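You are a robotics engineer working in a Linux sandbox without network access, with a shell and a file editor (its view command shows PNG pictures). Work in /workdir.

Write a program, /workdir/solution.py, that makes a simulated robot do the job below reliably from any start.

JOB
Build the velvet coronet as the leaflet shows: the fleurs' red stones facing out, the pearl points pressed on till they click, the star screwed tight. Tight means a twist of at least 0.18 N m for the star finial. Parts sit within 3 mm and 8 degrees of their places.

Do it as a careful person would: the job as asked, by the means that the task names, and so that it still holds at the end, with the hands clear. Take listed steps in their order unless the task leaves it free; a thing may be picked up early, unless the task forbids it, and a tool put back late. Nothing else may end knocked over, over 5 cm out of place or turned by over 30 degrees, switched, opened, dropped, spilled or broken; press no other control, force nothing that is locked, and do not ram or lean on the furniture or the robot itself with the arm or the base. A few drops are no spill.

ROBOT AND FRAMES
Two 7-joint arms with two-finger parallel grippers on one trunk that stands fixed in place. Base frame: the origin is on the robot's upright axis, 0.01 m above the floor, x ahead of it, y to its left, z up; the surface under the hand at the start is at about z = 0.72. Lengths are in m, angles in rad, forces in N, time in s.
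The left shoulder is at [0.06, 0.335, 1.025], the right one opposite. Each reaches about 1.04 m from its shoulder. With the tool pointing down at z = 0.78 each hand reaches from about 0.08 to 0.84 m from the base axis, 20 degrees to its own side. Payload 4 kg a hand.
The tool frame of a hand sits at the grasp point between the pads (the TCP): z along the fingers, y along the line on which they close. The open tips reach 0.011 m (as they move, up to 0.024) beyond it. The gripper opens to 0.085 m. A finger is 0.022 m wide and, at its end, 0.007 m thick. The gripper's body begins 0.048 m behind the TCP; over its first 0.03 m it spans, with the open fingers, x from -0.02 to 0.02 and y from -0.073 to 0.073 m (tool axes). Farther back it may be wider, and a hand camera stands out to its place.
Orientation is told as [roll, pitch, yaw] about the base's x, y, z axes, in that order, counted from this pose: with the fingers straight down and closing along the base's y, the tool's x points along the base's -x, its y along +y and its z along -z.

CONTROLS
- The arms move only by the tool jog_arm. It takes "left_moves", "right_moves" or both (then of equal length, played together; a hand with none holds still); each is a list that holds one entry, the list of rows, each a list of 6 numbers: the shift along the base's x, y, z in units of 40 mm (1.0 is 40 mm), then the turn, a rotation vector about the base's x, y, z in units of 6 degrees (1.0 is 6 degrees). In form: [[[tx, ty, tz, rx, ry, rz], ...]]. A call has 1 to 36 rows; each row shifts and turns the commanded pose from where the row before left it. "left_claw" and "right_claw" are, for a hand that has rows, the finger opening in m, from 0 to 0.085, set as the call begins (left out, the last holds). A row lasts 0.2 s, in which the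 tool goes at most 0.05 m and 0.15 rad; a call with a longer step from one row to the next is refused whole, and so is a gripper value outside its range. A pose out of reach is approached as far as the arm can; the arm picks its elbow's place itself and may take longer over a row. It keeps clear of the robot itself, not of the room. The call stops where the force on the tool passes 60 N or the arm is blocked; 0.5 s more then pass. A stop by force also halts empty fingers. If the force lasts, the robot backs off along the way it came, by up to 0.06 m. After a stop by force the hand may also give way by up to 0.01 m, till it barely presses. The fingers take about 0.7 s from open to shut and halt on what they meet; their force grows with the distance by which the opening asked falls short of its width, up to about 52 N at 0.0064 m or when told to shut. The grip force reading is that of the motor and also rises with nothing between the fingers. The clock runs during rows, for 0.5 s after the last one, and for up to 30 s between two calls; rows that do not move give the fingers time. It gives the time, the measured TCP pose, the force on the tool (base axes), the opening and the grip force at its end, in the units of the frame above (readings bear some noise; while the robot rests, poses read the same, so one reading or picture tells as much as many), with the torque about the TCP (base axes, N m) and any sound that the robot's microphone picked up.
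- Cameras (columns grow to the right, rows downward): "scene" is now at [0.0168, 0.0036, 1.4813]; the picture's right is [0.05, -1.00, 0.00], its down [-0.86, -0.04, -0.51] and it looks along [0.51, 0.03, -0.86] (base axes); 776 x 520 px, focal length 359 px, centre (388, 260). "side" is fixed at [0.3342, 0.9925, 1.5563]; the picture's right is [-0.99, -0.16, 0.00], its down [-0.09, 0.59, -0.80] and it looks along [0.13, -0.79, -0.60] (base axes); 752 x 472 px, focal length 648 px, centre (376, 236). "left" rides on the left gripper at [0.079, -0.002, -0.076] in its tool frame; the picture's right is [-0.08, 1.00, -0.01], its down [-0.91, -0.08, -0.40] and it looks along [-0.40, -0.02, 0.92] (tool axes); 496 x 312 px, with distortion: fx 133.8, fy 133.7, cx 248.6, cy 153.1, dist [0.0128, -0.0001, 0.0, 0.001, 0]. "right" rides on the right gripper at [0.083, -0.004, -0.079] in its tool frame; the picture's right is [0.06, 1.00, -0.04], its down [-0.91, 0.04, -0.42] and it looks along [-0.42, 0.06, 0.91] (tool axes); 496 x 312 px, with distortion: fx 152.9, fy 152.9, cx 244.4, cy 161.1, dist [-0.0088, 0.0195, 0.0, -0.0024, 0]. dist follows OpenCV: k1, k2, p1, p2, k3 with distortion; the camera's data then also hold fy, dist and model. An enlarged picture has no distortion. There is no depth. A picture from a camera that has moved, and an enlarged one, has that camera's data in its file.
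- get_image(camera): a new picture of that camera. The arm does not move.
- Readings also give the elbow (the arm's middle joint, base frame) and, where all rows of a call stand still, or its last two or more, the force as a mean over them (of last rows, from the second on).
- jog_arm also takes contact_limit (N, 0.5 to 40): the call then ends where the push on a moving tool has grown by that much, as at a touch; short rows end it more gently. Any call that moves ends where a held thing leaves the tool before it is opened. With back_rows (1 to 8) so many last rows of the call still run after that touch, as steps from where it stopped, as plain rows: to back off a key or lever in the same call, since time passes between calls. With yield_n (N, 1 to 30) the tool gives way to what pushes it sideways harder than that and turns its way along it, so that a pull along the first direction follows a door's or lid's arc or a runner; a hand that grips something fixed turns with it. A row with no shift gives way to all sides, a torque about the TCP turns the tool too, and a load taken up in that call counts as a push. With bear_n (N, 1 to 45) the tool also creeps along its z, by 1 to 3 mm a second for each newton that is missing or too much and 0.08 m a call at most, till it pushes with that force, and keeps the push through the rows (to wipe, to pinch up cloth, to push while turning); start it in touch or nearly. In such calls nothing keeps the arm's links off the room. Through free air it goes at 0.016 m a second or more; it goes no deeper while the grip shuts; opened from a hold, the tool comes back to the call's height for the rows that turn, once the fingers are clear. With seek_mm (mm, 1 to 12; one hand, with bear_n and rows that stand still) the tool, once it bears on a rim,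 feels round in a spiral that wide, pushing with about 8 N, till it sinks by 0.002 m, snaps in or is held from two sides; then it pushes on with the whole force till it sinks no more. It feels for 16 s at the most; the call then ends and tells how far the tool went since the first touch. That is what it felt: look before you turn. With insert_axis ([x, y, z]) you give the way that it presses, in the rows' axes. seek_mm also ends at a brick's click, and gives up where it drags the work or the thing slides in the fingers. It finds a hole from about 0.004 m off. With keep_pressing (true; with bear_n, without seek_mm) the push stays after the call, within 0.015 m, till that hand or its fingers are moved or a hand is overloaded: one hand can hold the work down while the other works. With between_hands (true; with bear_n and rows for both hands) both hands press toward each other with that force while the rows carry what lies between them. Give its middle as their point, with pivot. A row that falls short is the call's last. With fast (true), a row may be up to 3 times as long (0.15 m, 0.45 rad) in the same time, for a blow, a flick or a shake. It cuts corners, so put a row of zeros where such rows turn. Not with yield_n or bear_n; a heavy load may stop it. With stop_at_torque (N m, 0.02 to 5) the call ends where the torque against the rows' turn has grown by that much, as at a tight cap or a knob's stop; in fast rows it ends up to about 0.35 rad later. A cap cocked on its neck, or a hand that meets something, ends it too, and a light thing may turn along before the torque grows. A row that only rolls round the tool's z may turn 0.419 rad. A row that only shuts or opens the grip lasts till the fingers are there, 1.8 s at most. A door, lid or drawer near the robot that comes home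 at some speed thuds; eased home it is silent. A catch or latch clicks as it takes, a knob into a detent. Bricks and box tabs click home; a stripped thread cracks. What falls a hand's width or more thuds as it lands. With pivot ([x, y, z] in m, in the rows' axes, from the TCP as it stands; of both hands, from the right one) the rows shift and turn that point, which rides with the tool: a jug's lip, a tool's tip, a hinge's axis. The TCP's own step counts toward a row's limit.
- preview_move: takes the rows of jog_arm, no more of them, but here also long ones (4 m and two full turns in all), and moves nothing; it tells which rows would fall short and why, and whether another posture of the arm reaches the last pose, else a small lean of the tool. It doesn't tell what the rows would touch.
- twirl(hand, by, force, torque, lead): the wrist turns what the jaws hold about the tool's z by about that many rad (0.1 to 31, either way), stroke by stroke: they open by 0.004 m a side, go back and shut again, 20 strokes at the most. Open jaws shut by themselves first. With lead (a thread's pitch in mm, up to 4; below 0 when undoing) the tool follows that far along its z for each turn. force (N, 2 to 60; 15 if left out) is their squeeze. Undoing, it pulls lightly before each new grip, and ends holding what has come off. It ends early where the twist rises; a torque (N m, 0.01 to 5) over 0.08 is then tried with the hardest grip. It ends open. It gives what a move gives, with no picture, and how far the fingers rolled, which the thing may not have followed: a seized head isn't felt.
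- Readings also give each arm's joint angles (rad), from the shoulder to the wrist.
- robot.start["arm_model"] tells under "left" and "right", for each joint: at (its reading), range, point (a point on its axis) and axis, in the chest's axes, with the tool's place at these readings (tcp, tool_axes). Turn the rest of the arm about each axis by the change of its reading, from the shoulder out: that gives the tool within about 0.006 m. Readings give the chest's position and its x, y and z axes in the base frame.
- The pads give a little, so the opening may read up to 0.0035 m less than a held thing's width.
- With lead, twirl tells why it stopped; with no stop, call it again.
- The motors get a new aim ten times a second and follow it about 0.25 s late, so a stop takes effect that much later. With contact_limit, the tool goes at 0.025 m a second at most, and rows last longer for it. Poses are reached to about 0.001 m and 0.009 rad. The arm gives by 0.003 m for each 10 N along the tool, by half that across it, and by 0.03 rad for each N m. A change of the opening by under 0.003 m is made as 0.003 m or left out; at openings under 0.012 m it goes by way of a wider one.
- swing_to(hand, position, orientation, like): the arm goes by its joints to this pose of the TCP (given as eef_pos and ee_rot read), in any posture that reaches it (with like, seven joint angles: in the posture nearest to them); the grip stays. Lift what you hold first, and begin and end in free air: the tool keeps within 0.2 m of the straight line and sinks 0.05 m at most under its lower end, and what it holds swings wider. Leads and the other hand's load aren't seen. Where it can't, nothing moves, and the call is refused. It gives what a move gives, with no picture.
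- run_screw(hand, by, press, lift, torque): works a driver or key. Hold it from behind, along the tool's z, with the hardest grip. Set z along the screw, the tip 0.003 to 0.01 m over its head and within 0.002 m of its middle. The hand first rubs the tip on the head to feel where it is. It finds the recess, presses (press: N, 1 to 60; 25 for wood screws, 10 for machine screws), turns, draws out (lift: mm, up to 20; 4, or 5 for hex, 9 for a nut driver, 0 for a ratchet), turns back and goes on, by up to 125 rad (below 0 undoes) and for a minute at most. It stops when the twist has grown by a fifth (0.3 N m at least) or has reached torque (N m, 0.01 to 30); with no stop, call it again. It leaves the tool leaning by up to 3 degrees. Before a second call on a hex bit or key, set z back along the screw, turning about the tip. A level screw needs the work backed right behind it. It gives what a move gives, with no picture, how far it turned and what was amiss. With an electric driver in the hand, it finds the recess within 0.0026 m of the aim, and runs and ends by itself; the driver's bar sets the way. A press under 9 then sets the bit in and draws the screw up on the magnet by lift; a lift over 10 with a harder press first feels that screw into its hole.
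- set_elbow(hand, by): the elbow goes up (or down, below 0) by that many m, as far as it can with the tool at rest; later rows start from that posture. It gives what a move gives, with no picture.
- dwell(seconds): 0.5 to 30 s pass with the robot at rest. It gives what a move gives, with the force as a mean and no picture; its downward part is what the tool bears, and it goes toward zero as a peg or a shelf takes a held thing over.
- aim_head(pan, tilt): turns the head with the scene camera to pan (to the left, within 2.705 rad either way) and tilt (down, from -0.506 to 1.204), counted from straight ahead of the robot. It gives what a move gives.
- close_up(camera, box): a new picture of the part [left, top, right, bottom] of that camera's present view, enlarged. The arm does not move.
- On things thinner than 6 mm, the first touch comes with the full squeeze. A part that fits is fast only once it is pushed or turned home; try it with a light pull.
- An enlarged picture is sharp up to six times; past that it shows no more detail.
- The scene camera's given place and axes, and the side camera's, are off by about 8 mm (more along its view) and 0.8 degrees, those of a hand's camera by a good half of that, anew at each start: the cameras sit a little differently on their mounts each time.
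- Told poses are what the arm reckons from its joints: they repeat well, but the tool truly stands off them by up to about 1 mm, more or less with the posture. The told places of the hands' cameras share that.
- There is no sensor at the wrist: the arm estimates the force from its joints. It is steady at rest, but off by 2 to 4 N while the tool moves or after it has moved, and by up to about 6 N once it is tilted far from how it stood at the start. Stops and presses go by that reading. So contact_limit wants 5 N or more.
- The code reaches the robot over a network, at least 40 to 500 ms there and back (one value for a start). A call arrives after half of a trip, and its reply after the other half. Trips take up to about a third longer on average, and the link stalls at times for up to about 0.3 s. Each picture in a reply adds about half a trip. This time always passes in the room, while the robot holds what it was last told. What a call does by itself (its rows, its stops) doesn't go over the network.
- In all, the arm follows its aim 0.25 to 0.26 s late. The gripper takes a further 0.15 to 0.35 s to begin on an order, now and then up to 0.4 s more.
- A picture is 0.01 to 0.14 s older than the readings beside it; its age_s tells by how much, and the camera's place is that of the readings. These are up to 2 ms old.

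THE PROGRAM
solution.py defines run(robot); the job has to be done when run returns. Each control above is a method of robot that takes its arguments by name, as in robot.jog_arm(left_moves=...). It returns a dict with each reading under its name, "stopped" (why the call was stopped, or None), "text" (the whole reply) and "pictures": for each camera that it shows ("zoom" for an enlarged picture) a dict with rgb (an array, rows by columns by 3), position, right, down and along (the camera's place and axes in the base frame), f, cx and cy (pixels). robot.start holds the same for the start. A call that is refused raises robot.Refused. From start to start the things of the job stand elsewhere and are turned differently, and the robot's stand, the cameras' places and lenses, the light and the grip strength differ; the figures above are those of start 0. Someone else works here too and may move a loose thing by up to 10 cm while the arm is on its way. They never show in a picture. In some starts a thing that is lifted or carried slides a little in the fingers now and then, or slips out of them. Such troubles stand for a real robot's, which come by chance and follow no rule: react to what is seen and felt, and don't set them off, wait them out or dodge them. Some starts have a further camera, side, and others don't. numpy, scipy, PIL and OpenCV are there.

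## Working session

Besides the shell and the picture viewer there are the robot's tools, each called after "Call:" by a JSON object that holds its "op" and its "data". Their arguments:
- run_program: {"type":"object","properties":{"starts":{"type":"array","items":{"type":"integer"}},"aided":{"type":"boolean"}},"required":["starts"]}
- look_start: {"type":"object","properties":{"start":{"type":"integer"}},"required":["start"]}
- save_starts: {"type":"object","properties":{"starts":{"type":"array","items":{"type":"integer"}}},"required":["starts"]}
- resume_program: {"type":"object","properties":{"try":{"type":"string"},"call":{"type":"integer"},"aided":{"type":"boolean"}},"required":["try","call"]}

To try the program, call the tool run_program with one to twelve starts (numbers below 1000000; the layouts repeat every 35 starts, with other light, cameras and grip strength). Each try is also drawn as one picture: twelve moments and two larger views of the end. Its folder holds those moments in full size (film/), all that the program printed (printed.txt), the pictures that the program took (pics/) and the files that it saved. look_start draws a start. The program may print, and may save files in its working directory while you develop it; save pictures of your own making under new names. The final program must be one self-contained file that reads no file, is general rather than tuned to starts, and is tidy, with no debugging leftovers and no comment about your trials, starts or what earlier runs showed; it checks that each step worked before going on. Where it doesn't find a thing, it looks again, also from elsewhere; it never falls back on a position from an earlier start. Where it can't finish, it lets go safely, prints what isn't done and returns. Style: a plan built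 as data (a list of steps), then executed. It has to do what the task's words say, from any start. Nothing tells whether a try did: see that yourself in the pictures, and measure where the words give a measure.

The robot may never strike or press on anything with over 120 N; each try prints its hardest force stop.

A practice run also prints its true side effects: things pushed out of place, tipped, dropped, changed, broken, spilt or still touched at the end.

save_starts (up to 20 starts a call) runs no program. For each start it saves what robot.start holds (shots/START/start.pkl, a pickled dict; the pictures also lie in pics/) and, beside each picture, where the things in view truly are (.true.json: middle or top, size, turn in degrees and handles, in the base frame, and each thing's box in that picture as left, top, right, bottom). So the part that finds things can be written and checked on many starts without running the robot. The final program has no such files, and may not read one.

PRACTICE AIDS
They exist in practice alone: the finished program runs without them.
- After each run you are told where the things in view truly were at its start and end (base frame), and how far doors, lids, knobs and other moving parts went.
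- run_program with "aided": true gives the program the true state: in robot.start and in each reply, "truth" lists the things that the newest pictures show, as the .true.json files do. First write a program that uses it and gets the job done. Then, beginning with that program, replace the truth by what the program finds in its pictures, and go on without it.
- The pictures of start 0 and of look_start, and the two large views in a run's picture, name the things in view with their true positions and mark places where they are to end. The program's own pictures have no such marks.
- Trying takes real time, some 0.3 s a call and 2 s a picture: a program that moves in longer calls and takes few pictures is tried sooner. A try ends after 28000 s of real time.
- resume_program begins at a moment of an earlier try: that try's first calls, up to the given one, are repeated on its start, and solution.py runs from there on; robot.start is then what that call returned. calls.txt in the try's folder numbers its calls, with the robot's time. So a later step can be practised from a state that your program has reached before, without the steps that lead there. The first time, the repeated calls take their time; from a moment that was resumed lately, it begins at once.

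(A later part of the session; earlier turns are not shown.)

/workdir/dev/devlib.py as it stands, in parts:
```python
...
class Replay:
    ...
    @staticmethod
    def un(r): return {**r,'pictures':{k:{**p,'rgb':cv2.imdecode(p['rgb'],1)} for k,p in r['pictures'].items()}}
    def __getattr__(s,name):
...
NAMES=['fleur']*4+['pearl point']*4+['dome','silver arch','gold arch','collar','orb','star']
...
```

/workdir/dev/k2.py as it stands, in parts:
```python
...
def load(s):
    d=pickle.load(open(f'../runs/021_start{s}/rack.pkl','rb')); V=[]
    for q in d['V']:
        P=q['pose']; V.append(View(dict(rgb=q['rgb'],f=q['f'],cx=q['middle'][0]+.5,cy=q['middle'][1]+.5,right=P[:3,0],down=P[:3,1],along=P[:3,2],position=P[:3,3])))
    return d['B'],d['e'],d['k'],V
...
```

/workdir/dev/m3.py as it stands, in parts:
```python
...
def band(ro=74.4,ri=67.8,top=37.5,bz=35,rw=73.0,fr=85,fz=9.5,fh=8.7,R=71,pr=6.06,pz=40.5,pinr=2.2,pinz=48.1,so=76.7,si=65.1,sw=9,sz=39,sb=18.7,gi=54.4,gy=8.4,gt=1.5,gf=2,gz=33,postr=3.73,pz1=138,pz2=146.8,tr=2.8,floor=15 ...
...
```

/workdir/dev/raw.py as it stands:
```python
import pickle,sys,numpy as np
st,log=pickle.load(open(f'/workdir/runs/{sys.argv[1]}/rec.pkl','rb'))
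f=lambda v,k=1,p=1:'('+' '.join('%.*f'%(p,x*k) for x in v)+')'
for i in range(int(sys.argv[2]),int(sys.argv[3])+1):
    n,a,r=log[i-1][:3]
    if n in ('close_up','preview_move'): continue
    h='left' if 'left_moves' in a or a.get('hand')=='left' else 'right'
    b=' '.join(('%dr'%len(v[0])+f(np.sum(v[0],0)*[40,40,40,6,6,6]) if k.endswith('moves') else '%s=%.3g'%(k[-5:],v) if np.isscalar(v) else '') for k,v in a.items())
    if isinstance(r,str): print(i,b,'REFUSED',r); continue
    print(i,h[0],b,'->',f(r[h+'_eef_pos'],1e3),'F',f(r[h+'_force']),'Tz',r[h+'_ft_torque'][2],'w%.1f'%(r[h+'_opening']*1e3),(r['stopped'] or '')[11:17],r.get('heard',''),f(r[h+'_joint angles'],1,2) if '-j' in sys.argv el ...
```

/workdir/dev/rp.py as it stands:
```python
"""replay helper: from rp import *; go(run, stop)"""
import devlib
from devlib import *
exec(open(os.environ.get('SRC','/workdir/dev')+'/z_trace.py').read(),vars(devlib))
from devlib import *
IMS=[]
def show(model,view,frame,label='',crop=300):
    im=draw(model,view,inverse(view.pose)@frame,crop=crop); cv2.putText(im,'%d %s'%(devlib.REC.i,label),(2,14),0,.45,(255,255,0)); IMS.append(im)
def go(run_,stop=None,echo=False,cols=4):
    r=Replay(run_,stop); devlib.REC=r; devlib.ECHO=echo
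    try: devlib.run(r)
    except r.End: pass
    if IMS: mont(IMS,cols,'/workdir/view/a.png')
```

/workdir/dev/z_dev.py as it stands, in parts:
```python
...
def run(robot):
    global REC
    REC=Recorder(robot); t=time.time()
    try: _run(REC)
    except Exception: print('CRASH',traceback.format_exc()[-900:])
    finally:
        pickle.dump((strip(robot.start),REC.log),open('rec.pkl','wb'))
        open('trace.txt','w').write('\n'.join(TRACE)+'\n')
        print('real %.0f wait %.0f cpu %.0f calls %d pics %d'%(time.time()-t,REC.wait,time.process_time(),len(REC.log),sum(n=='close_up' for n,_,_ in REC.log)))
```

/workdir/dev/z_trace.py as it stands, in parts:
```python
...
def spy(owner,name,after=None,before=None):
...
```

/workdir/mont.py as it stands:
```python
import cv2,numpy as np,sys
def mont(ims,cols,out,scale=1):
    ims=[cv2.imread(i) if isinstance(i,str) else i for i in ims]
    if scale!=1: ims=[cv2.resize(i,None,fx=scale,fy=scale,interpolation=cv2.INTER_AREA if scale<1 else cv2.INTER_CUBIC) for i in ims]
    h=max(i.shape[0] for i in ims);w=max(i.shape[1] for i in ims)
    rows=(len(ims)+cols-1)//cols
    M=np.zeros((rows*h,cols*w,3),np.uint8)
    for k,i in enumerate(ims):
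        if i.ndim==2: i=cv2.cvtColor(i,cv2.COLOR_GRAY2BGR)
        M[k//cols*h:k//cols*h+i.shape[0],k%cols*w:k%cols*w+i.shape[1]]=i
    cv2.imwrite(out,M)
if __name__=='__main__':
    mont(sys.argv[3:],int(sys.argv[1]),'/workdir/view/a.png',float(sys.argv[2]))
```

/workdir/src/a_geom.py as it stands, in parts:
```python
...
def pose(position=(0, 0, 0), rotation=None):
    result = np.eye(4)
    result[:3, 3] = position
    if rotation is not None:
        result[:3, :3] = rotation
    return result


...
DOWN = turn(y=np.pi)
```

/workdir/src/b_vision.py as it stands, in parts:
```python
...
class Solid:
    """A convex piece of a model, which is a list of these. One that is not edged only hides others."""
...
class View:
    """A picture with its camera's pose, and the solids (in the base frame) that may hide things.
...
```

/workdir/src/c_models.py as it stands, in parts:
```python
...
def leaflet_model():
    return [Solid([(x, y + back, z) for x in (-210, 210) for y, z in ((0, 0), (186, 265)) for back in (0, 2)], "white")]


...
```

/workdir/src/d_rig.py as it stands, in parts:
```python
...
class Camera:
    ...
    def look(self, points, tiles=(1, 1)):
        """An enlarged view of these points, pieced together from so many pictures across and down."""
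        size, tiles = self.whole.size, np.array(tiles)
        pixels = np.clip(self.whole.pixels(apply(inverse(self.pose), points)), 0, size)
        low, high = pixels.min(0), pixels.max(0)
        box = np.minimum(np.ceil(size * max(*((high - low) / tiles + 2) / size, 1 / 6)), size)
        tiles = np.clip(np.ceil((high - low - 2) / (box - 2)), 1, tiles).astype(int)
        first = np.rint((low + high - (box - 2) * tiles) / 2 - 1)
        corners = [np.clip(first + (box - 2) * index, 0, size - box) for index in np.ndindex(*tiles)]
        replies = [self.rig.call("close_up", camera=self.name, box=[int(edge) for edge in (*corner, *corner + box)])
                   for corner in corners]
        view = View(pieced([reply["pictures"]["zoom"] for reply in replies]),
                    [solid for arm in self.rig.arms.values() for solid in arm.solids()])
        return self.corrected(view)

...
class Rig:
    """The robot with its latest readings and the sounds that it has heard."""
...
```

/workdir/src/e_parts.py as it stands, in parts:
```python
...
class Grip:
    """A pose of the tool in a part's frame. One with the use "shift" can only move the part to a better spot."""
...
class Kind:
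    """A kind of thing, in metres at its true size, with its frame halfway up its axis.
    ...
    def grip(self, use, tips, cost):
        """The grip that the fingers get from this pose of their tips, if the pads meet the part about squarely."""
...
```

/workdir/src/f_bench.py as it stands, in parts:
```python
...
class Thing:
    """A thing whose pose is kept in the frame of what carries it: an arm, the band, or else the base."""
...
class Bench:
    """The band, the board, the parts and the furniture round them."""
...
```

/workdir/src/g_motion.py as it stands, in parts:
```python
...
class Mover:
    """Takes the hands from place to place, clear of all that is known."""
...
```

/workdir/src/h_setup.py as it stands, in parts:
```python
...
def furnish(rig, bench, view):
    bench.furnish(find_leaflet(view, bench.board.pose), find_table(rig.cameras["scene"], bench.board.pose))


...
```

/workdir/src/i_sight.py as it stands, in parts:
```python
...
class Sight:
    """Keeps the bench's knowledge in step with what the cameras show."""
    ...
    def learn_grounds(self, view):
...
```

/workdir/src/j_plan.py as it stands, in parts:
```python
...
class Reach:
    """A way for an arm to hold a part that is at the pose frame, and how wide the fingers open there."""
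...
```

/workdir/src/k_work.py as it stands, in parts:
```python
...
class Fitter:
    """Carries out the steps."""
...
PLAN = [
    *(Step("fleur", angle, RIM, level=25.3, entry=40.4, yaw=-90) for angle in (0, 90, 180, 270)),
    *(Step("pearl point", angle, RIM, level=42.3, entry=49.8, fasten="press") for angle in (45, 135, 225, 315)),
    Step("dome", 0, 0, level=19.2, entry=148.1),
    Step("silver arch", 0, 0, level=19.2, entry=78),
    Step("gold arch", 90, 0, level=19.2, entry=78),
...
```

```bash
cd /workdir && sed -n '100,170p' src/c_models.py; ls runs/022_start14/pics | grep -v json | awk -F_ '$1>=580 && $1<=705' | tr '\n' ' '; head -3 runs/022_start14/trace.txt
```

```text
    return [Solid([(x, y + back, z) for x in (-210, 210) for y, z in ((0, 0), (186, 265)) for back in (0, 2)], "white")]


def table_model():
    """The table's top, from the middle of its right edge, and the side of the rack that stands next to it."""
    return [block((-TABLE[0], 0), (-TABLE[1], TABLE[1]), (-0.3, 0), "wood"),
            *(block((19, 42), (y, y + 23), (0, 230), "steel") for y in (1.5, 262)),
            *(block((19, 42), (1.5, 285), (z - 23, z), "steel") for z in (80, 230))]


def fleur_model():
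    lobe = [(5.57, 34.9), (10.68, 39.88), (15.86, 39.31), (19.25, 33.15), (17.7, 25.68), (12.94, 23.07), (4.47, 26.8),
            (3, 31)]
    stone = [lathe([(6.6, 1.9), (6.2, 3.4)], "gold", 12), lathe([(5.27, 3.4), (5.27, 4), (3, 6)], "red", 12)]
    return [plate(both_sides([(0, 59.37), (6.28, 51.84), (8.33, 44.2), (6, 35), (4.5, 27)]), 1.9, "gold"),
            plate(both_sides([(4.7, 18), (4.7, 33)]), 1.9, "gold"),
            plate(both_sides([(9.1, 14.4), (9.1, 18), (4.7, 20.8)]), 1.9, "gold"),
            plate(both_sides([(6.2, 0), (6.2, 14.7)]), 1.6, "gold"),
            *around([plate(lobe, 1.9, "gold")], 2),
            *placed(shift(z=30.2) @ turn(x=-np.pi / 2), stone)]


def pearl_model():
    return [ball(6.82, 26.6, "white"), lathe([(5.89, 0), (5.89, 10.3), (2.85, 19.9)], "gold"), hole(3, 0)]


def dome_model():
    return [lathe([(48, 0), (49.64, 5.79), (52.1, 21.9), (47.87, 39.04), (39, 47.96), (20, 52)], "velvet"),
            disc(8.46, 54, 73.8, "gold"), lathe([(11.06, 54), (8.46, 56.5)], "gold"), hole(4.36, 73.8)]


def arch_model(paint, rise, beads, bead_paint):
    spine = np.array([(59.2, -rise), (59.2, 41.5 - rise), (57.2, 55), (50, 70.9), (37.75, 81.3), (24.8, 81.3),
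                      (9, 75.9)]) + (0, rise)
    half = [placed(shift(x), [ball(2.4, z, bead_paint, 12)])[0] for x, z in beads]
    for lower, upper in zip(spine, spine[1:]):
        along = unit(upper - lower)
        out, upper = along[::-1] * (1.85, -1.85), upper + 0.4 * along
        half.append(plate([lower + out, lower - out, upper + out, upper - out], 6.6, paint))
    return [*around(half, 2), disc(11.86, 73.7 + rise, 79.3 + rise, paint), hole(4.4, 73.7 + rise),
            hole(4.4, 79.3 + rise)]


def silver_arch_model():
    beads = [(27.6, 83.4), (36.9, 83.3), (44.5, 78.5), (51.5, 72.5), (55.4, 64.6), (59, 56.4)]
    return arch_model("steel", 0, beads, "blue")


def gold_arch_model():
    beads = [(24.6, 89.4), (34, 89.3), (42.3, 86.4), (49.4, 80.5), (54.7, 73), (58.3, 64.7)]
    return arch_model("gold", 5.7, beads, "white")


def collar_model():
    return [lathe([(9, 0), (15.14, 3), (15.14, 6.6), (9, 9.6)], "gold"), hole(4.26, 0), hole(4.26, 9.6)]


def orb_model():
    half = [(15.43, 0), (14.54, 5.5), (11.48, 10.5), (8.88, 13.3)]
    return [lathe([(r, 13.3 + side * z) for r, z in half for side in (-1, 1)], "blue"),
            disc(16.09, 11.9, 14.7, "gold"), hole(4.36, 0), hole(4.36, 26.6)]


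def star_model():
    point = plate([(0, -2), (0, 16.28), *both_sides([(4.48, 6.17)])], 2.64, "gold")
    return [*(placed(shift(z=20.6) @ turn(y=i * 72 * DEG), [point])[0] for i in range(5)),
            lathe([(7.41, 0), (7.41, 11.7), (5.5, 16)], "gold"), hole(3.2, 0)]
580_zoom.png 583_zoom.png 591_zoom.png 592_zoom.png 593_zoom.png 594_zoom.png 601_zoom.png 602_zoom.png 607_zoom.png 610_zoom.png 613_zoom.png 621_zoom.png 622_zoom.png 623_zoom.png 624_zoom.png 631_zoom.png 632_zoom.png 637_zoom.png 640_zoom.png 643_zoom.png 649_zoom.png 650_zoom.png 651_zoom.png 652_zoom.png 653_zoom.png 654_zoom.png 657_zoom.png 660_zoom.png 664_zoom.png 669_zoom.png 672_zoom.png 675_zoom.png 676_zoom.png 677_zoom.png 678_zoom.png 679_zoom.png 680_zoom.png 683_zoom.png 686_zoom.png 689_zoom.png 690_zoom.png 691_zoom.png 692_zoom.png 693_zoom.png 694_zoom.png 697_zoom.png 700_zoom.png 704_zoom.png 705_zoom.png [53] bearings k 99.65 e(0.6 -0.5 1.3) t0/0 table (378.6 127.5 0.6)
[53] survey fl:146,-33 fl:147,102 fl:147,34 fl:146,-102 pe:302,36 pe:350,38 pe:330,79 pe:203,34 do:-212,-71 si:-212,38 go:-212,99 co:344,-127 or:344,-7 st:340,134
[53] STEP the fleur at 0 degrees clock 79.80
```

```bash
cd /workdir && cat dev/devlib.py | head -80; cat > dev/pic.py <<'EOF'
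import pickle,sys,cv2,numpy as np
# pic.py RUN a b [cols] : pictures of calls a..b
st,log=pickle.load(open(f'/workdir/runs/{sys.argv[1]}/rec.pkl','rb'))
ims=[]
for rng in sys.argv[2:]:
    a,b=(rng.split('-')*2)[:2]
    for i in range(int(a),int(b)+1):
        n,k,r=log[i-1]
        if n=='close_up':
            im=cv2.imdecode(r['pictures']['zoom']['rgb'],1)[...,::-1]; im=cv2.resize(im,(496,312)); cv2.putText(im,'%d %s'%(i,k['camera']),(2,14),0,.5,(0,255,255)); ims.append(im)
c=min(3,len(ims)); ims+=[0*ims[0]]*(-len(ims)%c)
cv2.imwrite('/workdir/view/a.png',np.vstack([np.hstack(ims[i:i+c]) for i in range(0,len(ims),c)]))
EOF
python3 dev/pic.py 022_start14 580-588 667-675
```

```text
import sys,glob,json,pickle,time,os
sys.path[:0]=['/workdir','/workdir/dev']
from mont import mont
for _f in sorted(glob.glob(os.environ.get('SRC','/workdir/src')+'/[a-y]_*.py')): exec(compile(open(_f).read(),_f,'exec'))
np.set_printoptions(precision=3,suppress=True,linewidth=200)
def loadpic(f):
    p=json.load(open(f[:-4]+'.json')); p['rgb']=cv2.imread(f)[...,::-1]; return p
def zooms(run): return [loadpic(f) for f in sorted(glob.glob(f'/workdir/runs/{run}*/pics/*_zoom.png'),key=lambda f:int(os.path.basename(f).split('_')[0]))]
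def draw(model,view,local,up=2,im=None,crop=None):
    e=Edges(model,view,local,.001); s=e.support(local)
    if im is None: im=cv2.resize(np.clip(view.colours[...,:3],0,255).astype('u1')[...,::-1],None,fx=up,fy=up,interpolation=cv2.INTER_CUBIC)
    for p,q in zip(e.origin,s):
        c=tuple(int(v) for v in np.round(((p+.5)*up-.5)*16)); cv2.circle(im,c,14,(0,255,0) if q>.25 else (255,0,255),-1,cv2.LINE_AA,4)
    if crop and len(e.origin):
        c=(e.origin.min(0)+e.origin.max(0))/2*up; n=max(int(np.ptp(e.origin,axis=0).max()*up*1.25),40)
        im=cv2.resize(cv2.getRectSubPix(im,(n,n),tuple(c)),(crop,crop),interpolation=cv2.INTER_AREA)
    return im
def rectify(view,frame,xs,ys):
    X,Y=np.meshgrid(xs,ys); P=apply(frame,np.stack([X,Y,X*0],-1))
    return np.clip(view.sample(view.project(P))[...,:3],0,255).astype('u1')[...,::-1].copy()
def grid(view,frame,x0,x1,y0,y1,ppm,g=5,gamma=.75):
    xs=np.arange(x0,x1,1/ppm); ys=np.arange(y1,y0,-1/ppm); im=rectify(view,frame,xs*MM,ys*MM)
    im=(255*(im/255)**gamma).astype('u1')
    for x in range(int(np.ceil(x0/g))*g,x1,g):
        u=int(round((x-x0)*ppm)); im[::4,u]=(255,255,255); cv2.putText(im,str(x),(u+1,10),0,.35,(255,255,255))
    for y in range(int(np.floor(y0/g))*g+g,y1+1,g):
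        v=int(round((y1-y)*ppm)); im[v,::4]=(255,255,255); cv2.putText(im,str(y),(0,v-1),0,.35,(255,255,255))
    return im
def thing(T,n,i=0): return [t for t in T if t['name']==n][i]
def fitdims(make,dims,free,terms,doubt,x,widths,dd=1.5):
    """joint fit of model dimensions (mm) and pose values"""
    dims=dict(dims); x=np.array(x,float); d0=dict(dims)
    for width in widths:
        m=make(**dims); V=np.concatenate([s.points for s in m])
        dV=[(np.concatenate([s.points for s in make(**{**dims,k:dims[k]+.01})])-V) for k in free]
        off=np.cumsum([0]+[len(s.points) for s in m]); L=[]
        for view,place in terms:
            T=place(x); e=Edges(m,view,T,1.3*width); eye=inverse(T)[:3,3]
            rs=[s.rim(eye,3*e.grain) for s in m]
            a=np.concatenate([r[0]+o for r,o in zip(rs,off)]); b=np.concatenate([r[1]+o for r,o in zip(rs,off)]); t=np.concatenate([r[2] for r in rs])[:,None]
            from scipy.spatial import cKDTree
            if not len(e.origin): continue
            i=cKDTree(V[a]*(1-t)+V[b]*t).query(e.line.points)[1]; a,b,t=a[i],b[i],t[i]
            J=[e.travel(place(x+p))/1e-5 for p in np.eye(len(x))*1e-5]
            J+=[((view.pixels(apply(T,e.line.points+d[a]*(1-t)+d[b]*t))-e.origin)*e.normal).sum(1)/.01 for d in dV]
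            L.append((e,np.stack(J,1)))
        D=np.r_[doubt,[dd]*len(free)]; cur=np.r_[x,[dims[k]-d0[k] for k in free]]; st=np.zeros(len(D))
        for sh in np.geomspace(.6,.3,6):
            H=np.diag(D**-2.); g=-(cur+st)/D**2
            for e,J in L:
                bl=max(sh*width/e.grain,1); gap,w=e.pull(J@st,bl); W=J.T*w/(1+.1*bl**2); H+=W@J; g+=W@gap
            st+=np.linalg.solve(H,g)
        x+=st[:len(x)]
        for k,s in zip(free,st[len(x):]): dims[k]+=s
    sd=np.sqrt(np.diag(np.linalg.inv(H)))[len(x):]
    print(', '.join('%s=%.2f(%.2f)'%(k,dims[k],s) for k,s in zip(free,sd)))
    return dims,x
class Replay:
    class Refused(Exception): pass
    class End(BaseException): pass
    def __init__(s,run,stop=None):
        st,s.log=pickle.load(open(glob.glob(f'/workdir/runs/{run}/rec.pkl')[0],'rb')); s.start=s.un(st); s.i=0; s.stop=stop or len(s.log); s.truth=st.get('truth')
    @staticmethod
    def un(r): return {**r,'pictures':{k:{**p,'rgb':cv2.imdecode(p['rgb'],1)} for k,p in r['pictures'].items()}}
    def __getattr__(s,name):
        def f(**a):
            if s.i>=s.stop: raise s.End()
            n,b,r=s.log[s.i]; s.i+=1
            if n!=name: print('replay diverged at',s.i,n,name); raise s.End()
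            if isinstance(r,str): raise s.Refused(r)
            if r.get('truth'): s.truth=r['truth']
            return s.un(r)
        return f
NAMES=['fleur']*4+['pearl point']*4+['dome','silver arch','gold arch','collar','orb','star']
TN={'fleur':'gold fleur','dome':'velvet dome','collar':'gold collar','orb':'blue orb','star':'star finial','band':'coronet band'}
def overview(s):
    d=pickle.load(open(f'/workdir/cache/o{s}.pkl','rb')); P=d['pose']
    v=View(dict(rgb=d['rgb'],f=d['f'],cx=d['middle'][0]+.5,cy=d['middle'][1]+.5,right=P[:3,0],down=P[:3,1],along=P[:3,2],position=P[:3,3]),[Solid(p,'robot') for p in d['blinds']])
    b=Bench(d['band'],d['board'],d['size'],NAMES); t={0:(399,109,-2.3),3:(388,124,-.4),12:(381,120,.4),1:(393,120,0),2:(385,117,0),5:(375,120,2.9)}.get(s,(375,117,0)); b.furnish(find_leaflet(v,b.board.pose),b.board.pose@shift(t[0]*MM,t[1]*MM,-8.5*MM)@turn(z=t[2]*DEG)); return b,v,d['truth']
def err(name,frame,truth):
```

View /workdir/view/a.png

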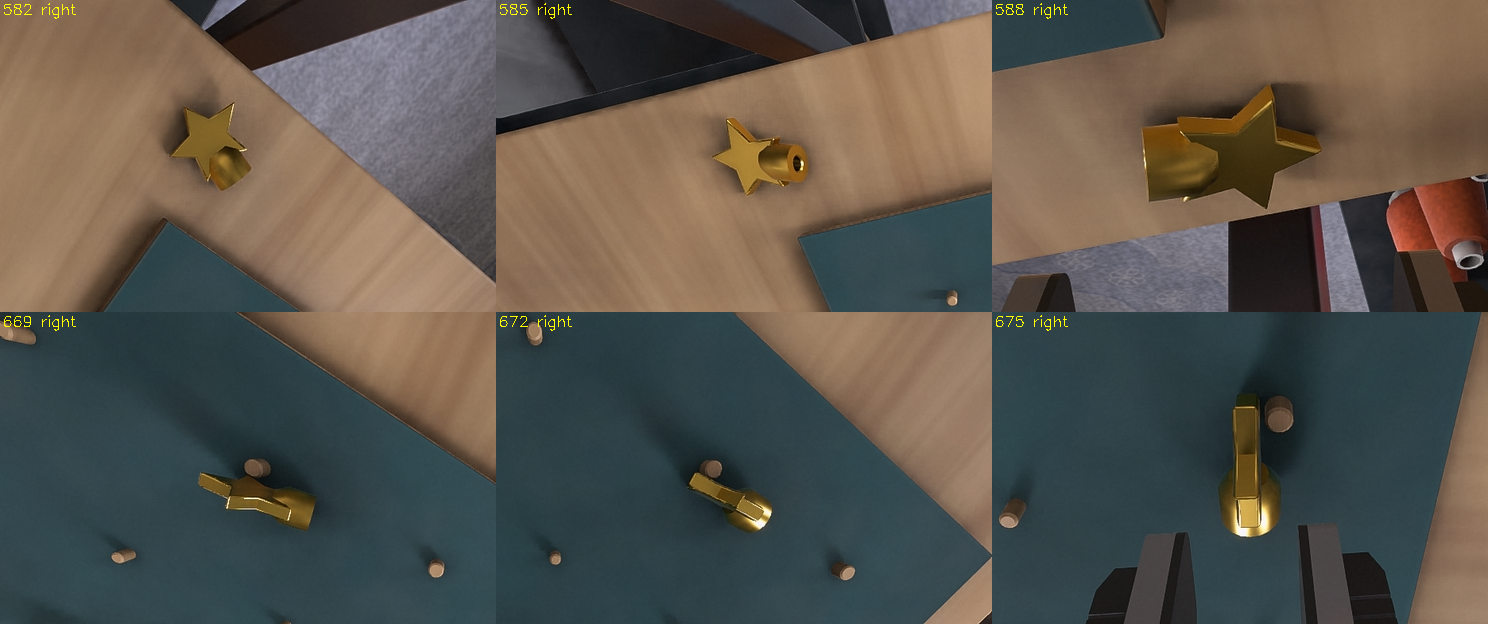

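```bash
cd /workdir && cat >> dev/z_trace.py <<'EOF'
STATES=[]
def note(tag,rig,b,**more):
    r=globals().get('REC'); n=(r.i if 'i' in vars(r) else len(r.log))
    nm=lambda c:None if c is None else getattr(c,'hand','band')
    for k,v in list(more.items()):
        if isinstance(v,Reach): more[k]=dict(arm=v.arm.hand,grip=vars(v.grip),frame=v.frame,opening=v.opening,cost=v.cost) if v.arm else None
    STATES.append(dict(n=n,tag=tag,band=b.band.pose,board=b.board.pose,size=b.size,leaflet=b.leaflet.pose,table=b.table,parts=[(p.local,nm(p.carrier)) for p in b.parts],
        readings={k:v for k,v in rig.readings.items() if k!='pictures'},arms={h:(a.offset,a.aim,b.parts.index(a.load) if a.load else None,a.grip and vars(a.grip)) for h,a in rig.arms.items()},
        cams={k:c.correction for k,c in rig.cameras.items()},**more))
spy(Planner,'fetching',lambda r,_,P,f:note('fetch',P.arms[0].rig,P.bench,reach=r,frame=f,seat=P.seats[0],kind=P.kind.name))
spy(Fitter,'close_in',None,lambda F,re:note('close_in',F.rig,F.bench,reach=re))
spy(Fitter,'insert',None,lambda F,st,re:note('insert',F.rig,F.bench,reach=re,step=PLAN.index(st)))
spy(Fitter,'mount',None,lambda F,st:note('mount',F.rig,F.bench,step=PLAN.index(st)))
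spy(Mover,'travel',None,lambda M,arm,*g,opening=None:note('travel',M.rig,M.bench,hand=arm.hand,goals=g,opening=opening))
for _n in ('inspect','confirm','sees_in_place'): spy(Sight,_n,None,lambda S,p,v,_n=_n:note(_n,S.rig,S.bench,part=S.bench.parts.index(p),views=[x.key for x in v]))
def _key(v,_,cam,*a):
    r=globals().get('REC'); v.key=(cam.name,(r.i if 'i' in vars(r) else len(r.log)),[s.points for s in v.blinds],v.pose)
spy(Camera,'look',_key)
EOF
sed -i "s|        open('trace.txt','w')|        pickle.dump(STATES,open('states.pkl','wb'))\n&|" dev/z_dev.py
cp dev/z_trace.py bak/src022/z_trace.py
cat > dev/mkstates.py <<'EOF'
from rp import *
for r in sys.argv[1:]:
    devlib.STATES.clear(); go(r); pickle.dump(devlib.STATES,open(f'/workdir/runs/{r}/states.pkl','wb')); print(r,devlib.REC.i,len(devlib.REC.log),flush=True)
EOF
cat > dev/st.py <<'EOF'
"""from st import *; S=states(run,tag); F,s=load(run,tag,n) (last state with that tag at or before call n)"""
from devlib import *
@lru_cache(None)
def rec(run): return pickle.load(open(f'/workdir/runs/{run}/rec.pkl','rb'))
@lru_cache(None)
def allstates(run): return pickle.load(open(f'/workdir/runs/{run}/states.pkl','rb'))
def states(run,tag): return [s for s in allstates(run) if s['tag']==tag]
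catalogue=lru_cache(None)(catalogue)
import devlib; devlib.catalogue=catalogue
class Dummy:
    class Refused(Exception): pass
def build(run,s):
    d=Dummy(); d.start=Replay.un(rec(run)[0]); rig=Rig(d); rig.readings.update(s['readings'])
    b=Bench(s['band'],s['board'],s['size'],NAMES if s['parts'] else ())
    b.furnish(Thing(Kind("leaflet", leaflet_model(), 1, centred=False, grain=8),s['leaflet']),s['table'])
    for p,(l,c) in zip(b.parts,s['parts']): p.local,p.carrier=l,b.band if c=='band' else rig.arms.get(c)
    for h,(o,aim,l,g) in s['arms'].items():
        a=rig.arms[h]; a.offset,a.aim,a.load,a.grip=o,aim,None if l is None else b.parts[l],g and Grip(**g)
    for k,c in s['cams'].items(): rig.cameras[k].correction=c
    F=Fitter.__new__(Fitter); F.rig,F.bench,F.sight,F.mover,F.seated=rig,b,Sight(rig,b),Mover(rig,b),{}
    s=dict(s)
    if s.get('reach'): r=s['reach']; s['reach']=Reach(rig.arms[r['arm']],Grip(**r['grip']),r['frame'],r['opening'],r['cost'])
    return F,s
def load(run,tag,n): return build(run,[s for s in states(run,tag) if s['n']<=n][-1])
def views_of(run,F,s,learn=True):
    V=[]
    for cam,n,bl,P in s['views']:
        v=View(Replay.un(rec(run)[1][n-1][2])['pictures']['zoom'],[Solid(p,'robot') for p in bl]); v.pose=P
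        V.append(F.sight.learn_grounds(v) if learn else v)
    return V
def tool_after(run,n,hand,offset=0):
    r=rec(run)[1][n-1][2]
    return pose(np.array(r[hand+'_eef_pos'])+offset,Rotation.from_euler('xyz',r[hand+'_ee_rot']).as_matrix())@DOWN
def tilt(T): return int(round(np.degrees(np.arccos(np.clip(-T[2,2],-1,1)))))
def rs(r): return '%s %s tilt%d w%.0f open%.0f cost %.1f'%(r.arm.hand,r.grip.use,tilt(r.tool),r.grip.width*1e3,r.opening*1e3,r.cost) if r and r.arm else 'NONE'
EOF
cd dev; export OMP_NUM_THREADS=1 SRC=/workdir/bak/src022; (python3 mkstates.py 022_start14 022_start0 022_start6 022_start12 022_start11 022_start1 > /tmp/m1.log 2>&1 &  python3 mkstates.py 022_start8 022_start3 022_start13 022_start10 022_start4 022_start5 > /tmp/m2.log 2>&1 &) ; sleep 2; cd ..; python3 - <<'EOF'
import pickle
st=pickle.load(open('shots/0/start.pkl','rb'))
for h in ('left','right'):
    m=st['arm_model'][h]
    print(m.keys() if isinstance(m,dict) else m)
    for j in m.get('joints',[]): print(j)
EOF
```

```text
dict_keys(['at', 'range', 'point', 'axis', 'slides', 'tcp', 'tool_axes'])
dict_keys(['at', 'range', 'point', 'axis', 'slides', 'tcp', 'tool_axes'])
```

```bash
cd /workdir && for x in "12 398 14" "13 518 12" "6 233 8" "1 59 2" "10 339 4" "11 488 4" "10 501 5"; do set -- $x; echo "== $1"; grep -B$3 -A4 -m1 "^\[$2\] \(TROUBLE\|  ! jog_arm the arm\)" runs/022_start$1/trace.txt | cut -c1-140 | uniq -f1; done
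```

```text
== 12
[337]  bear (0.0 0.0 0.0 0.0 0.0 0.0) F (-0.5 -0.4 1.5)
[342]  inplace True 0.59 (1.0 -0.4 -0.4 0.0 -0.2 0.6) e(-1.3 0.1 0.1) t0/0
[342] STEP the pearl point at 315 degrees clock 630.80
[350]  inspect pearl point (328.9 -97.2 -1.7) 0.38 e(0.0 0.4 -0.7) t86/88
[350]  inspect collar (290.5 -115.4 5.4) 0.62 e(-0.5 0.0 0.4) t3/0
[353]  confirm (0.2 -0.1 -0.1 -1.8 -1.1 -0.5) 0.37 low -0.01 e(0.2 0.3 -0.8) t87/88
[353]  close_in left pass tilt3 w12 open26 cost 4.5
[355]  gripped 12.00 (-0.5 -0.2 0.0 -0.0 -0.0 -0.0)
[356]  hand_over (150.0 -70.0 90.0)
[362]  confirm (-0.2 -0.3 0.4 0.7 0.6 -1.3) 0.69 low 73.65 e(0.0 0.4 0.3) t46/46
[362]  close_in right fit tilt46 w13 open27 cost 0.9
[364]  gripped 13.20 (0.6 1.2 -0.0 0.1 0.2 0.2)
[376]  aim (0.0 0.0 0.0 0.0 0.0 0.0) band (1.1 -0.1 -0.2) e(-0.4 -0.5 0.6) t0/0 part e(-0.3 0.4 -57.9) t0/15
[376]  insert right fit tilt0 w13 open27 cost 0.0
[398] TROUBLE the pearl point at 315 degrees has not gone in
[398] STEP the pearl point at 315 degrees clock 740.70
[408]  aim (0.0 0.0 0.0 0.0 0.0 0.0) band (-0.5 -0.4 -0.0) e(-0.8 -0.8 0.5) t0/0 part e(-0.8 0.0 -57.4) t0/16
[408]  insert right fit tilt0 w13 open27 cost 0.0
[430] TROUBLE the pearl point at 315 degrees has not gone in
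== 13
[475]  close_in right fit tilt9 w32 open46 cost 0.8
[477]  gripped 30.40 (0.1 -0.3 -0.8 -0.2 0.2 -0.1)
[486]  aim (-0.3 0.0 0.1 -2.6 8.1 -0.4) band (0.2 0.3 -0.1) e(-0.1 0.0 1.1) t0/0 part e(0.1 0.2 -0.1) t8/9
[496]  aim (0.4 0.2 -0.1 -1.2 -0.1 -0.0) band (0.2 -0.3 0.1) e(0.2 -0.3 1.1) t0/0 part e(0.7 -0.3 0.5) t1/2
[496]  insert right fit tilt8 w32 open46 cost 0.5
[498]   ! jog_arm touch 
[518] TROUBLE the orb has not gone in
[518] STEP the orb clock 838.00
[528]  aim (0.2 -0.3 -2.4 6.3 -3.3 -0.0) band (-2.5 -0.5 0.2) e(0.6 0.2 1.0) t0/0 part e(0.4 -0.1 0.4) t7/7
[538]  aim (-0.3 -0.3 0.2 0.3 0.1 0.1) band (-0.2 0.1 -0.0) e(0.4 0.3 1.0) t0/0 part e(-0.5 0.4 0.2) t0/1
[538]  insert right fit tilt11 w32 open46 cost 0.9
== 6
[203]  hand_over (150.0 -70.0 90.0)
[209]  confirm (-0.4 0.2 0.8 1.7 -2.0 -1.8) 0.56 low 76.42 e(-0.8 -0.6 0.2) t53/54
[209]  close_in left fit tilt40 w14 open28 cost 1.8
[211]  gripped 14.10 (0.4 -0.2 0.0 -0.1 -0.2 -0.0)
[223]  aim (-0.6 0.1 0.1 -0.5 0.2 -0.3) band (0.4 -0.1 0.6) e(0.4 -1.2 1.1) t0/0 part e(0.6 -0.9 0.7) t1/1
[223]  insert left fit tilt15 w14 open28 cost 1.1
[225]   ! jog_arm touch 
[225]  inserted (0.3 -0.2 1.2 -0.0 0.2 0.1) F (2.5 1.6 1.1)
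[233]   ! jog_arm the arm was blocked (hand on something outside) 
[233]  bear (-2.2 0.6 -4.6 0.0 0.4 -0.1) F (-0.2 3.3 3.8)
[240]   ! jog_arm touch 
[248]   ! jog_arm the arm was blocked snap
[248]  bear (-0.8 0.3 -1.9 0.1 0.0 -0.2) F (-2.4 3.1 2.6)
== 1
[53] STEP the fleur at 0 degrees clock 76.60
[59]  inspect fleur (125.2 -104.9 30.1) 0.50 e(-0.2 0.6 0.0) t0/0
[59] TROUBLE the left hand has no free way
[59] STEP the fleur at 0 degrees clock 112.00
[65]  inspect fleur (125.3 -104.8 30.3) 0.52 e(-0.1 0.5 0.2) t0/0
[65] TROUBLE the left hand has no free way
[65] STEP the fleur at 0 degrees clock 120.10
== 10
[333]  inspect dome (-213.7 -71.1 37.4) 0.47 e(0.3 0.6 -0.5) t0/0
[336]  confirm (0.0 -0.1 -0.2 -0.1 0.1 0.7) 0.49 low -0.26 e(0.3 0.5 -0.7) t0/0
[336]  close_in right fit tilt15 w17 open31 cost 1.5
[338]  gripped 16.70 (-0.1 0.4 0.6 0.2 -0.2 0.1)
[339] TROUBLE the right hand has no free way
[339] STEP the dome clock 544.90
[339] TROUBLE the right hand has no free way
[339] STEP the dome clock 544.90
[339]  laying right shift tilt15 w17 open31 cost 3.0 (-170.0 -60.0 38.1)
== 11
[475]  inserted (0.4 -0.0 -0.2 -0.1 0.0 -0.1) F (-0.6 -2.8 0.7)
[480]  inplace True 0.43 (0.5 -0.0 -0.0 1.2 0.9 1.3) e(-0.2 0.1 0.5) t0/0
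[480] STEP the star clock 879.90
[488]  inspect star (308.7 152.6 2.8) 0.50 e(0.8 0.4 -0.0) t79/80
[488] TROUBLE the right hand has no free way
[488] STEP the star clock 892.10
[494]  inspect star (308.6 152.7 3.3) 0.49 e(0.9 0.6 0.5) t79/80
[497]  confirm (-0.1 -0.3 -0.1 -0.0 0.1 0.2) 0.49 low 0.78 e(0.9 0.3 0.4) t79/80
[497]  close_in right shift tilt0 w36 open50 cost 10.6
== 10
[488]   ! jog_arm touch 
[488]  inserted (-0.1 0.0 0.1 -0.1 -0.1 -0.0) F (0.0 0.2 2.3)
[493]  inplace True 0.38 (-0.2 0.4 0.3 0.6 -0.6 1.7) e(0.7 -0.0 0.1) t0/0
[493] STEP the star clock 770.00
[501]  inspect star  0.00 LOST
[501] TROUBLE the star is not where it seemed to be
[501] STEP the star clock 783.90
[509] survey st:380,31
[515]  inspect star  0.00 LOST
[515] TROUBLE the star is not where it seemed to be
```

```bash
cd /workdir && python3 dev/raw.py 022_start12 363 378 | cut -c1-150; sed -n '/^\[430\] TROUBLE/,+14p' runs/022_start12/trace.txt | cut -c1-140; python3 dev/pic.py 022_start12 361-362 373-374; cp view/a.png view/b.png;  python3 dev/pic.py 022_start10 494-501 510-530; sed -n '/^\[515\] TROUBLE/,+14p' runs/022_start10/trace.txt | cut -c1-140; head -2 runs/022_start10/trace.txt
```

```text
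363 r 9r(-1.3 26.6 -29.5 0.9 0.6 -1.7) limit=10 -> (493.5 -40.9 853.1) F (0.4 0.4 -1.1) Tz 0.1 w27.6   
364 r 3r(0.0 0.0 0.0 0.0 0.0 0.0) _claw=0 -> (493.4 -41.0 853.1) F (0.0 0.3 -1.0) Tz 0.09 w13.2   
365 l 3r(0.0 0.0 0.0 0.0 0.0 0.0) _claw=0.0276 -> (493.2 2.2 839.0) F (-0.1 0.6 1.4) Tz -0.01 w27.6   
366 l 4r(0.1 28.2 28.3 0.0 0.0 0.0) -> (493.5 30.7 867.2) F (0.1 0.0 -0.8) Tz -0.01 w27.6   
368 l 15r(-113.7 389.3 212.6 44.8 -11.2 -26.9) -> (379.1 420.4 1080.4) F (0.6 -0.4 1.3) Tz 0.35 w27.6   
370 r 26r(70.9 146.8 -1.8 -44.7 48.5 -112.9) -> (564.4 105.6 851.7) F (0.4 -0.1 1.0) Tz 0.11 w9.6   
372 l 10r(32.3 -222.9 -202.7 -22.9 -3.0 -14.6) -> (412.2 196.4 878.2) F (-0.8 0.1 1.8) Tz 0.29 w27.6   
377 r 3r(0.9 -0.1 -12.1 -0.0 -0.0 0.0) -> (566.2 105.8 839.6) F (0.6 -0.4 1.1) Tz 0.11 w9.6   
378 r 8r(-0.4 -0.2 -21.5 -0.0 -0.0 0.0) limit=8 -> (566.0 105.9 818.2) F (1.5 -0.4 0.9) Tz 0.21 w9.6   
[430] TROUBLE the pearl point at 315 degrees has not gone in
[430] STEP the pearl point at 315 degrees clock 787.60
[430]  laying right shift tilt0 w13 open27 cost 1.0 (230.0 -90.0 17.5)
[446]  inspect pearl point (239.7 -75.7 7.0) 0.62 e(-0.3 -0.0 -0.0) t87/88
[451]  confirm (-0.1 -0.2 -0.1 1.3 0.1 -0.2) 0.67 low 0.47 e(-0.4 -0.3 -0.1) t89/88
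[451]  close_in right pass tilt2 w12 open26 cost 4.2
[453]  gripped 12.00 (0.6 0.1 -0.2 0.1 0.1 0.1)
[454]  hand_over (150.0 -70.0 90.0)
[460]  confirm (-0.2 0.3 -0.4 0.8 2.1 0.2) 0.72 low 76.08 e(0.3 0.0 -0.7) t55/55
[460]  close_in left fit tilt55 w13 open27 cost 0.9
[462]  gripped 13.20 (-0.3 0.5 -1.2 -0.1 -0.3 -0.2)
[474]  aim (0.5 -0.0 0.3 1.1 1.0 -0.0) band (0.4 0.2 0.7) e(-0.4 -0.6 0.4) t0/0 part e(-0.4 -0.0 -0.6) t2/1
[474]  insert left fit tilt1 w13 open27 cost 0.0
[476]   ! jog_arm touch 
[479]   ! jog_arm touch 
[515] TROUBLE the star is not where it seemed to be
[515] STEP the star clock 800.50
[523] survey st:299,150
[529]  inspect star (299.9 154.3 0.1) 0.28 e(0.2 0.2 0.3) t88/88
[532]  confirm (0.2 0.1 -0.5 0.3 -1.4 0.2) 0.33 low 0.11 e(0.4 0.3 -0.1) t88/88
[532]  close_in right shift tilt1 w38 open52 cost 10.2
[534]  gripped 38.40 (0.3 -1.0 0.3 0.2 -0.1 0.1)
[535]  laying right shift tilt23 w38 open42 cost 13.3 (-110.0 -90.0 13.1)
[547]  inspect star (-109.7 -87.6 6.5) 0.59 e(1.0 -0.3 -0.3) t99/100
[550]  confirm (-0.0 0.0 -0.2 -2.2 0.0 -0.4) 0.63 low -0.12 e(1.0 -0.3 -0.5) t101/100
[550]  close_in right pass tilt10 w19 open27 cost 5.7
[552]  gripped 19.90 (-0.3 -0.4 0.9 -0.0 0.2 -0.0)
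[553]  hand_over (-200.0 0.0 140.0)
[559]  confirm (0.1 0.0 0.7 1.4 -1.8 -1.6) 0.57 low 123.62 e(-0.1 -0.1 0.6) t54/54
[559]  close_in left fit tilt54 w5 open19 cost 1.3
[53] bearings k 100.58 e(0.3 -0.1 1.3) t0/0 table (374.9 117.3 -0.1)
[53] survey fl:149,104 fl:121,-105 fl:148,35 fl:148,-34 pe:343,0 pe:337,-50 pe:205,34 pe:205,103 do:-214,-71 si:-214,38 go:-214,100 co:337,-121 or:334,68 st:381,112
```

View /workdir/view/b.png

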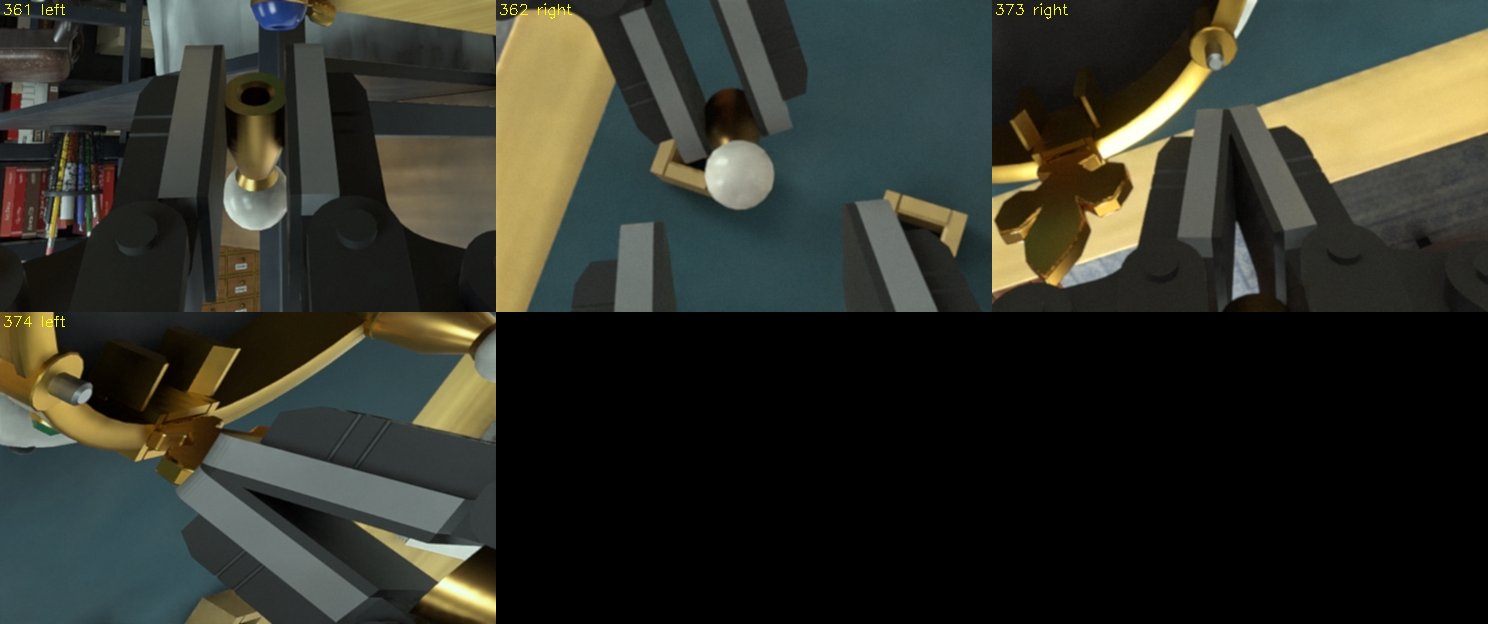

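View /workdir/view/a.png

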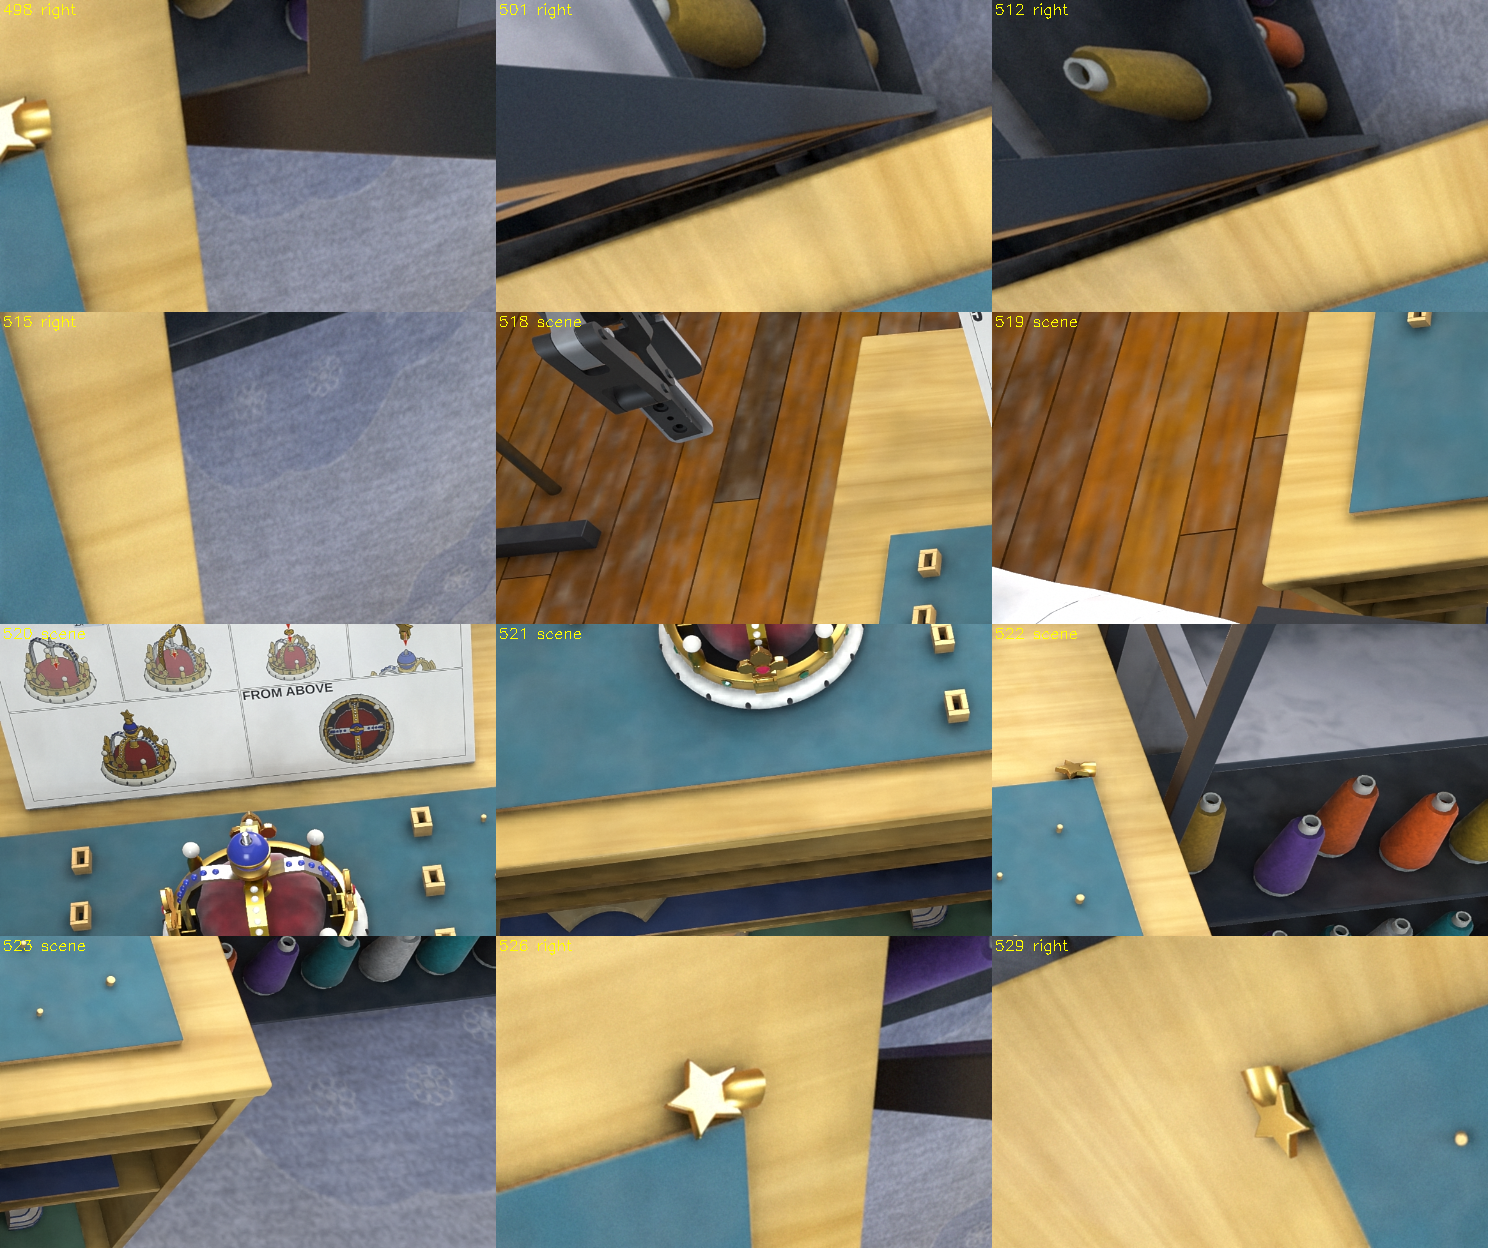

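```bash
cd /workdir && cat /tmp/m1.log /tmp/m2.log; python3 - <<'EOF'
import pickle,numpy as np
np.set_printoptions(precision=3,suppress=True,linewidth=200)
st=pickle.load(open('shots/0/start.pkl','rb'))
m=st['arm_model']['right']
print(np.c_[m['at'],m['range'],m['point'],m['axis']]); print(np.array(st['arm_model']['left']['range']).T)
EOF
python3 dev/raw.py 022_start13 497 520 | cut -c1-130 | grep limit
```

```text
[[-0.75  -3.054  3.054  0.06  -0.33  -0.128  0.     0.     1.   ]
 [ 0.722 -2.199  2.199  0.056 -0.334  0.     0.681  0.732  0.   ]
 [-1.528 -3.054  3.054  0.154 -0.433  0.158 -0.484  0.45  -0.75 ]
 [ 1.63   0.035  2.531  0.252 -0.525  0.32  -0.519  0.542  0.66 ]
 [ 0.723 -3.054  3.054  0.389 -0.368  0.309 -0.674 -0.735  0.073]
 [ 1.494 -2.042  2.042  0.461 -0.29   0.301 -0.737  0.676  0.   ]
 [ 2.31  -3.054  3.054  0.461 -0.289  0.134 -0.003 -0.003  1.   ]]
[[-3.054 -2.199 -3.054  0.035 -3.054 -2.042 -3.054]
 [ 3.054  2.199  3.054  2.531  3.054  2.042  3.054]]
498 r 17r(-0.2 -0.4 -48.0 0.0 0.0 -0.0) limit=8 -> (624.2 19.1 912.3) F (-2.3 -1.1 -0.2) Tz -0.12 w30.4 row 8   
501 r 17r(-0.2 0.1 -48.3 0.1 -0.1 0.0) limit=8 -> (625.6 19.3 913.0) F (-1.3 -2.4 0.2) Tz -0.16 w30.4 row 8   
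504 r 17r(-0.1 -0.0 -48.5 0.0 0.1 -0.0) limit=8 -> (625.1 20.2 912.1) F (-0.6 -1.3 -0.1) Tz -0.08 w30.4 row 8   
507 r 16r(-0.1 0.3 -48.0 -0.1 -0.0 0.0) limit=8 -> (623.7 19.3 896.8) F (-2.0 -1.4 -1.0) Tz -0.07 w30.4 row 14  
510 r 17r(-0.1 -0.1 -48.3 0.1 -0.0 0.0) limit=8 -> (621.8 18.7 896.6) F (-2.0 -1.8 0.8) Tz -0.05 w30.4 row 14  
513 r 17r(0.1 -0.0 -48.1 0.1 -0.0 0.0) limit=8 -> (622.9 17.1 912.4) F (-1.0 -1.2 1.9) Tz -0.04 w30.4 row 8   
516 r 17r(-0.1 -0.1 -48.1 0.0 0.0 -0.0) limit=8 -> (624.4 17.4 919.7) F (-1.5 -1.6 0.5) Tz -0.01 w30.4 row 6   
```

```bash
sleep 420; cat /tmp/m1.log /tmp/m2.log
```

```text
Stopped: the right hand has no free way.
Not done: the star.
022_start14 770 770
The coronet is built.
022_start0 749 749
The coronet is built.
022_start8 888 888
The coronet is built.
022_start3 779 779
The coronet is built.
022_start13 738 738
```

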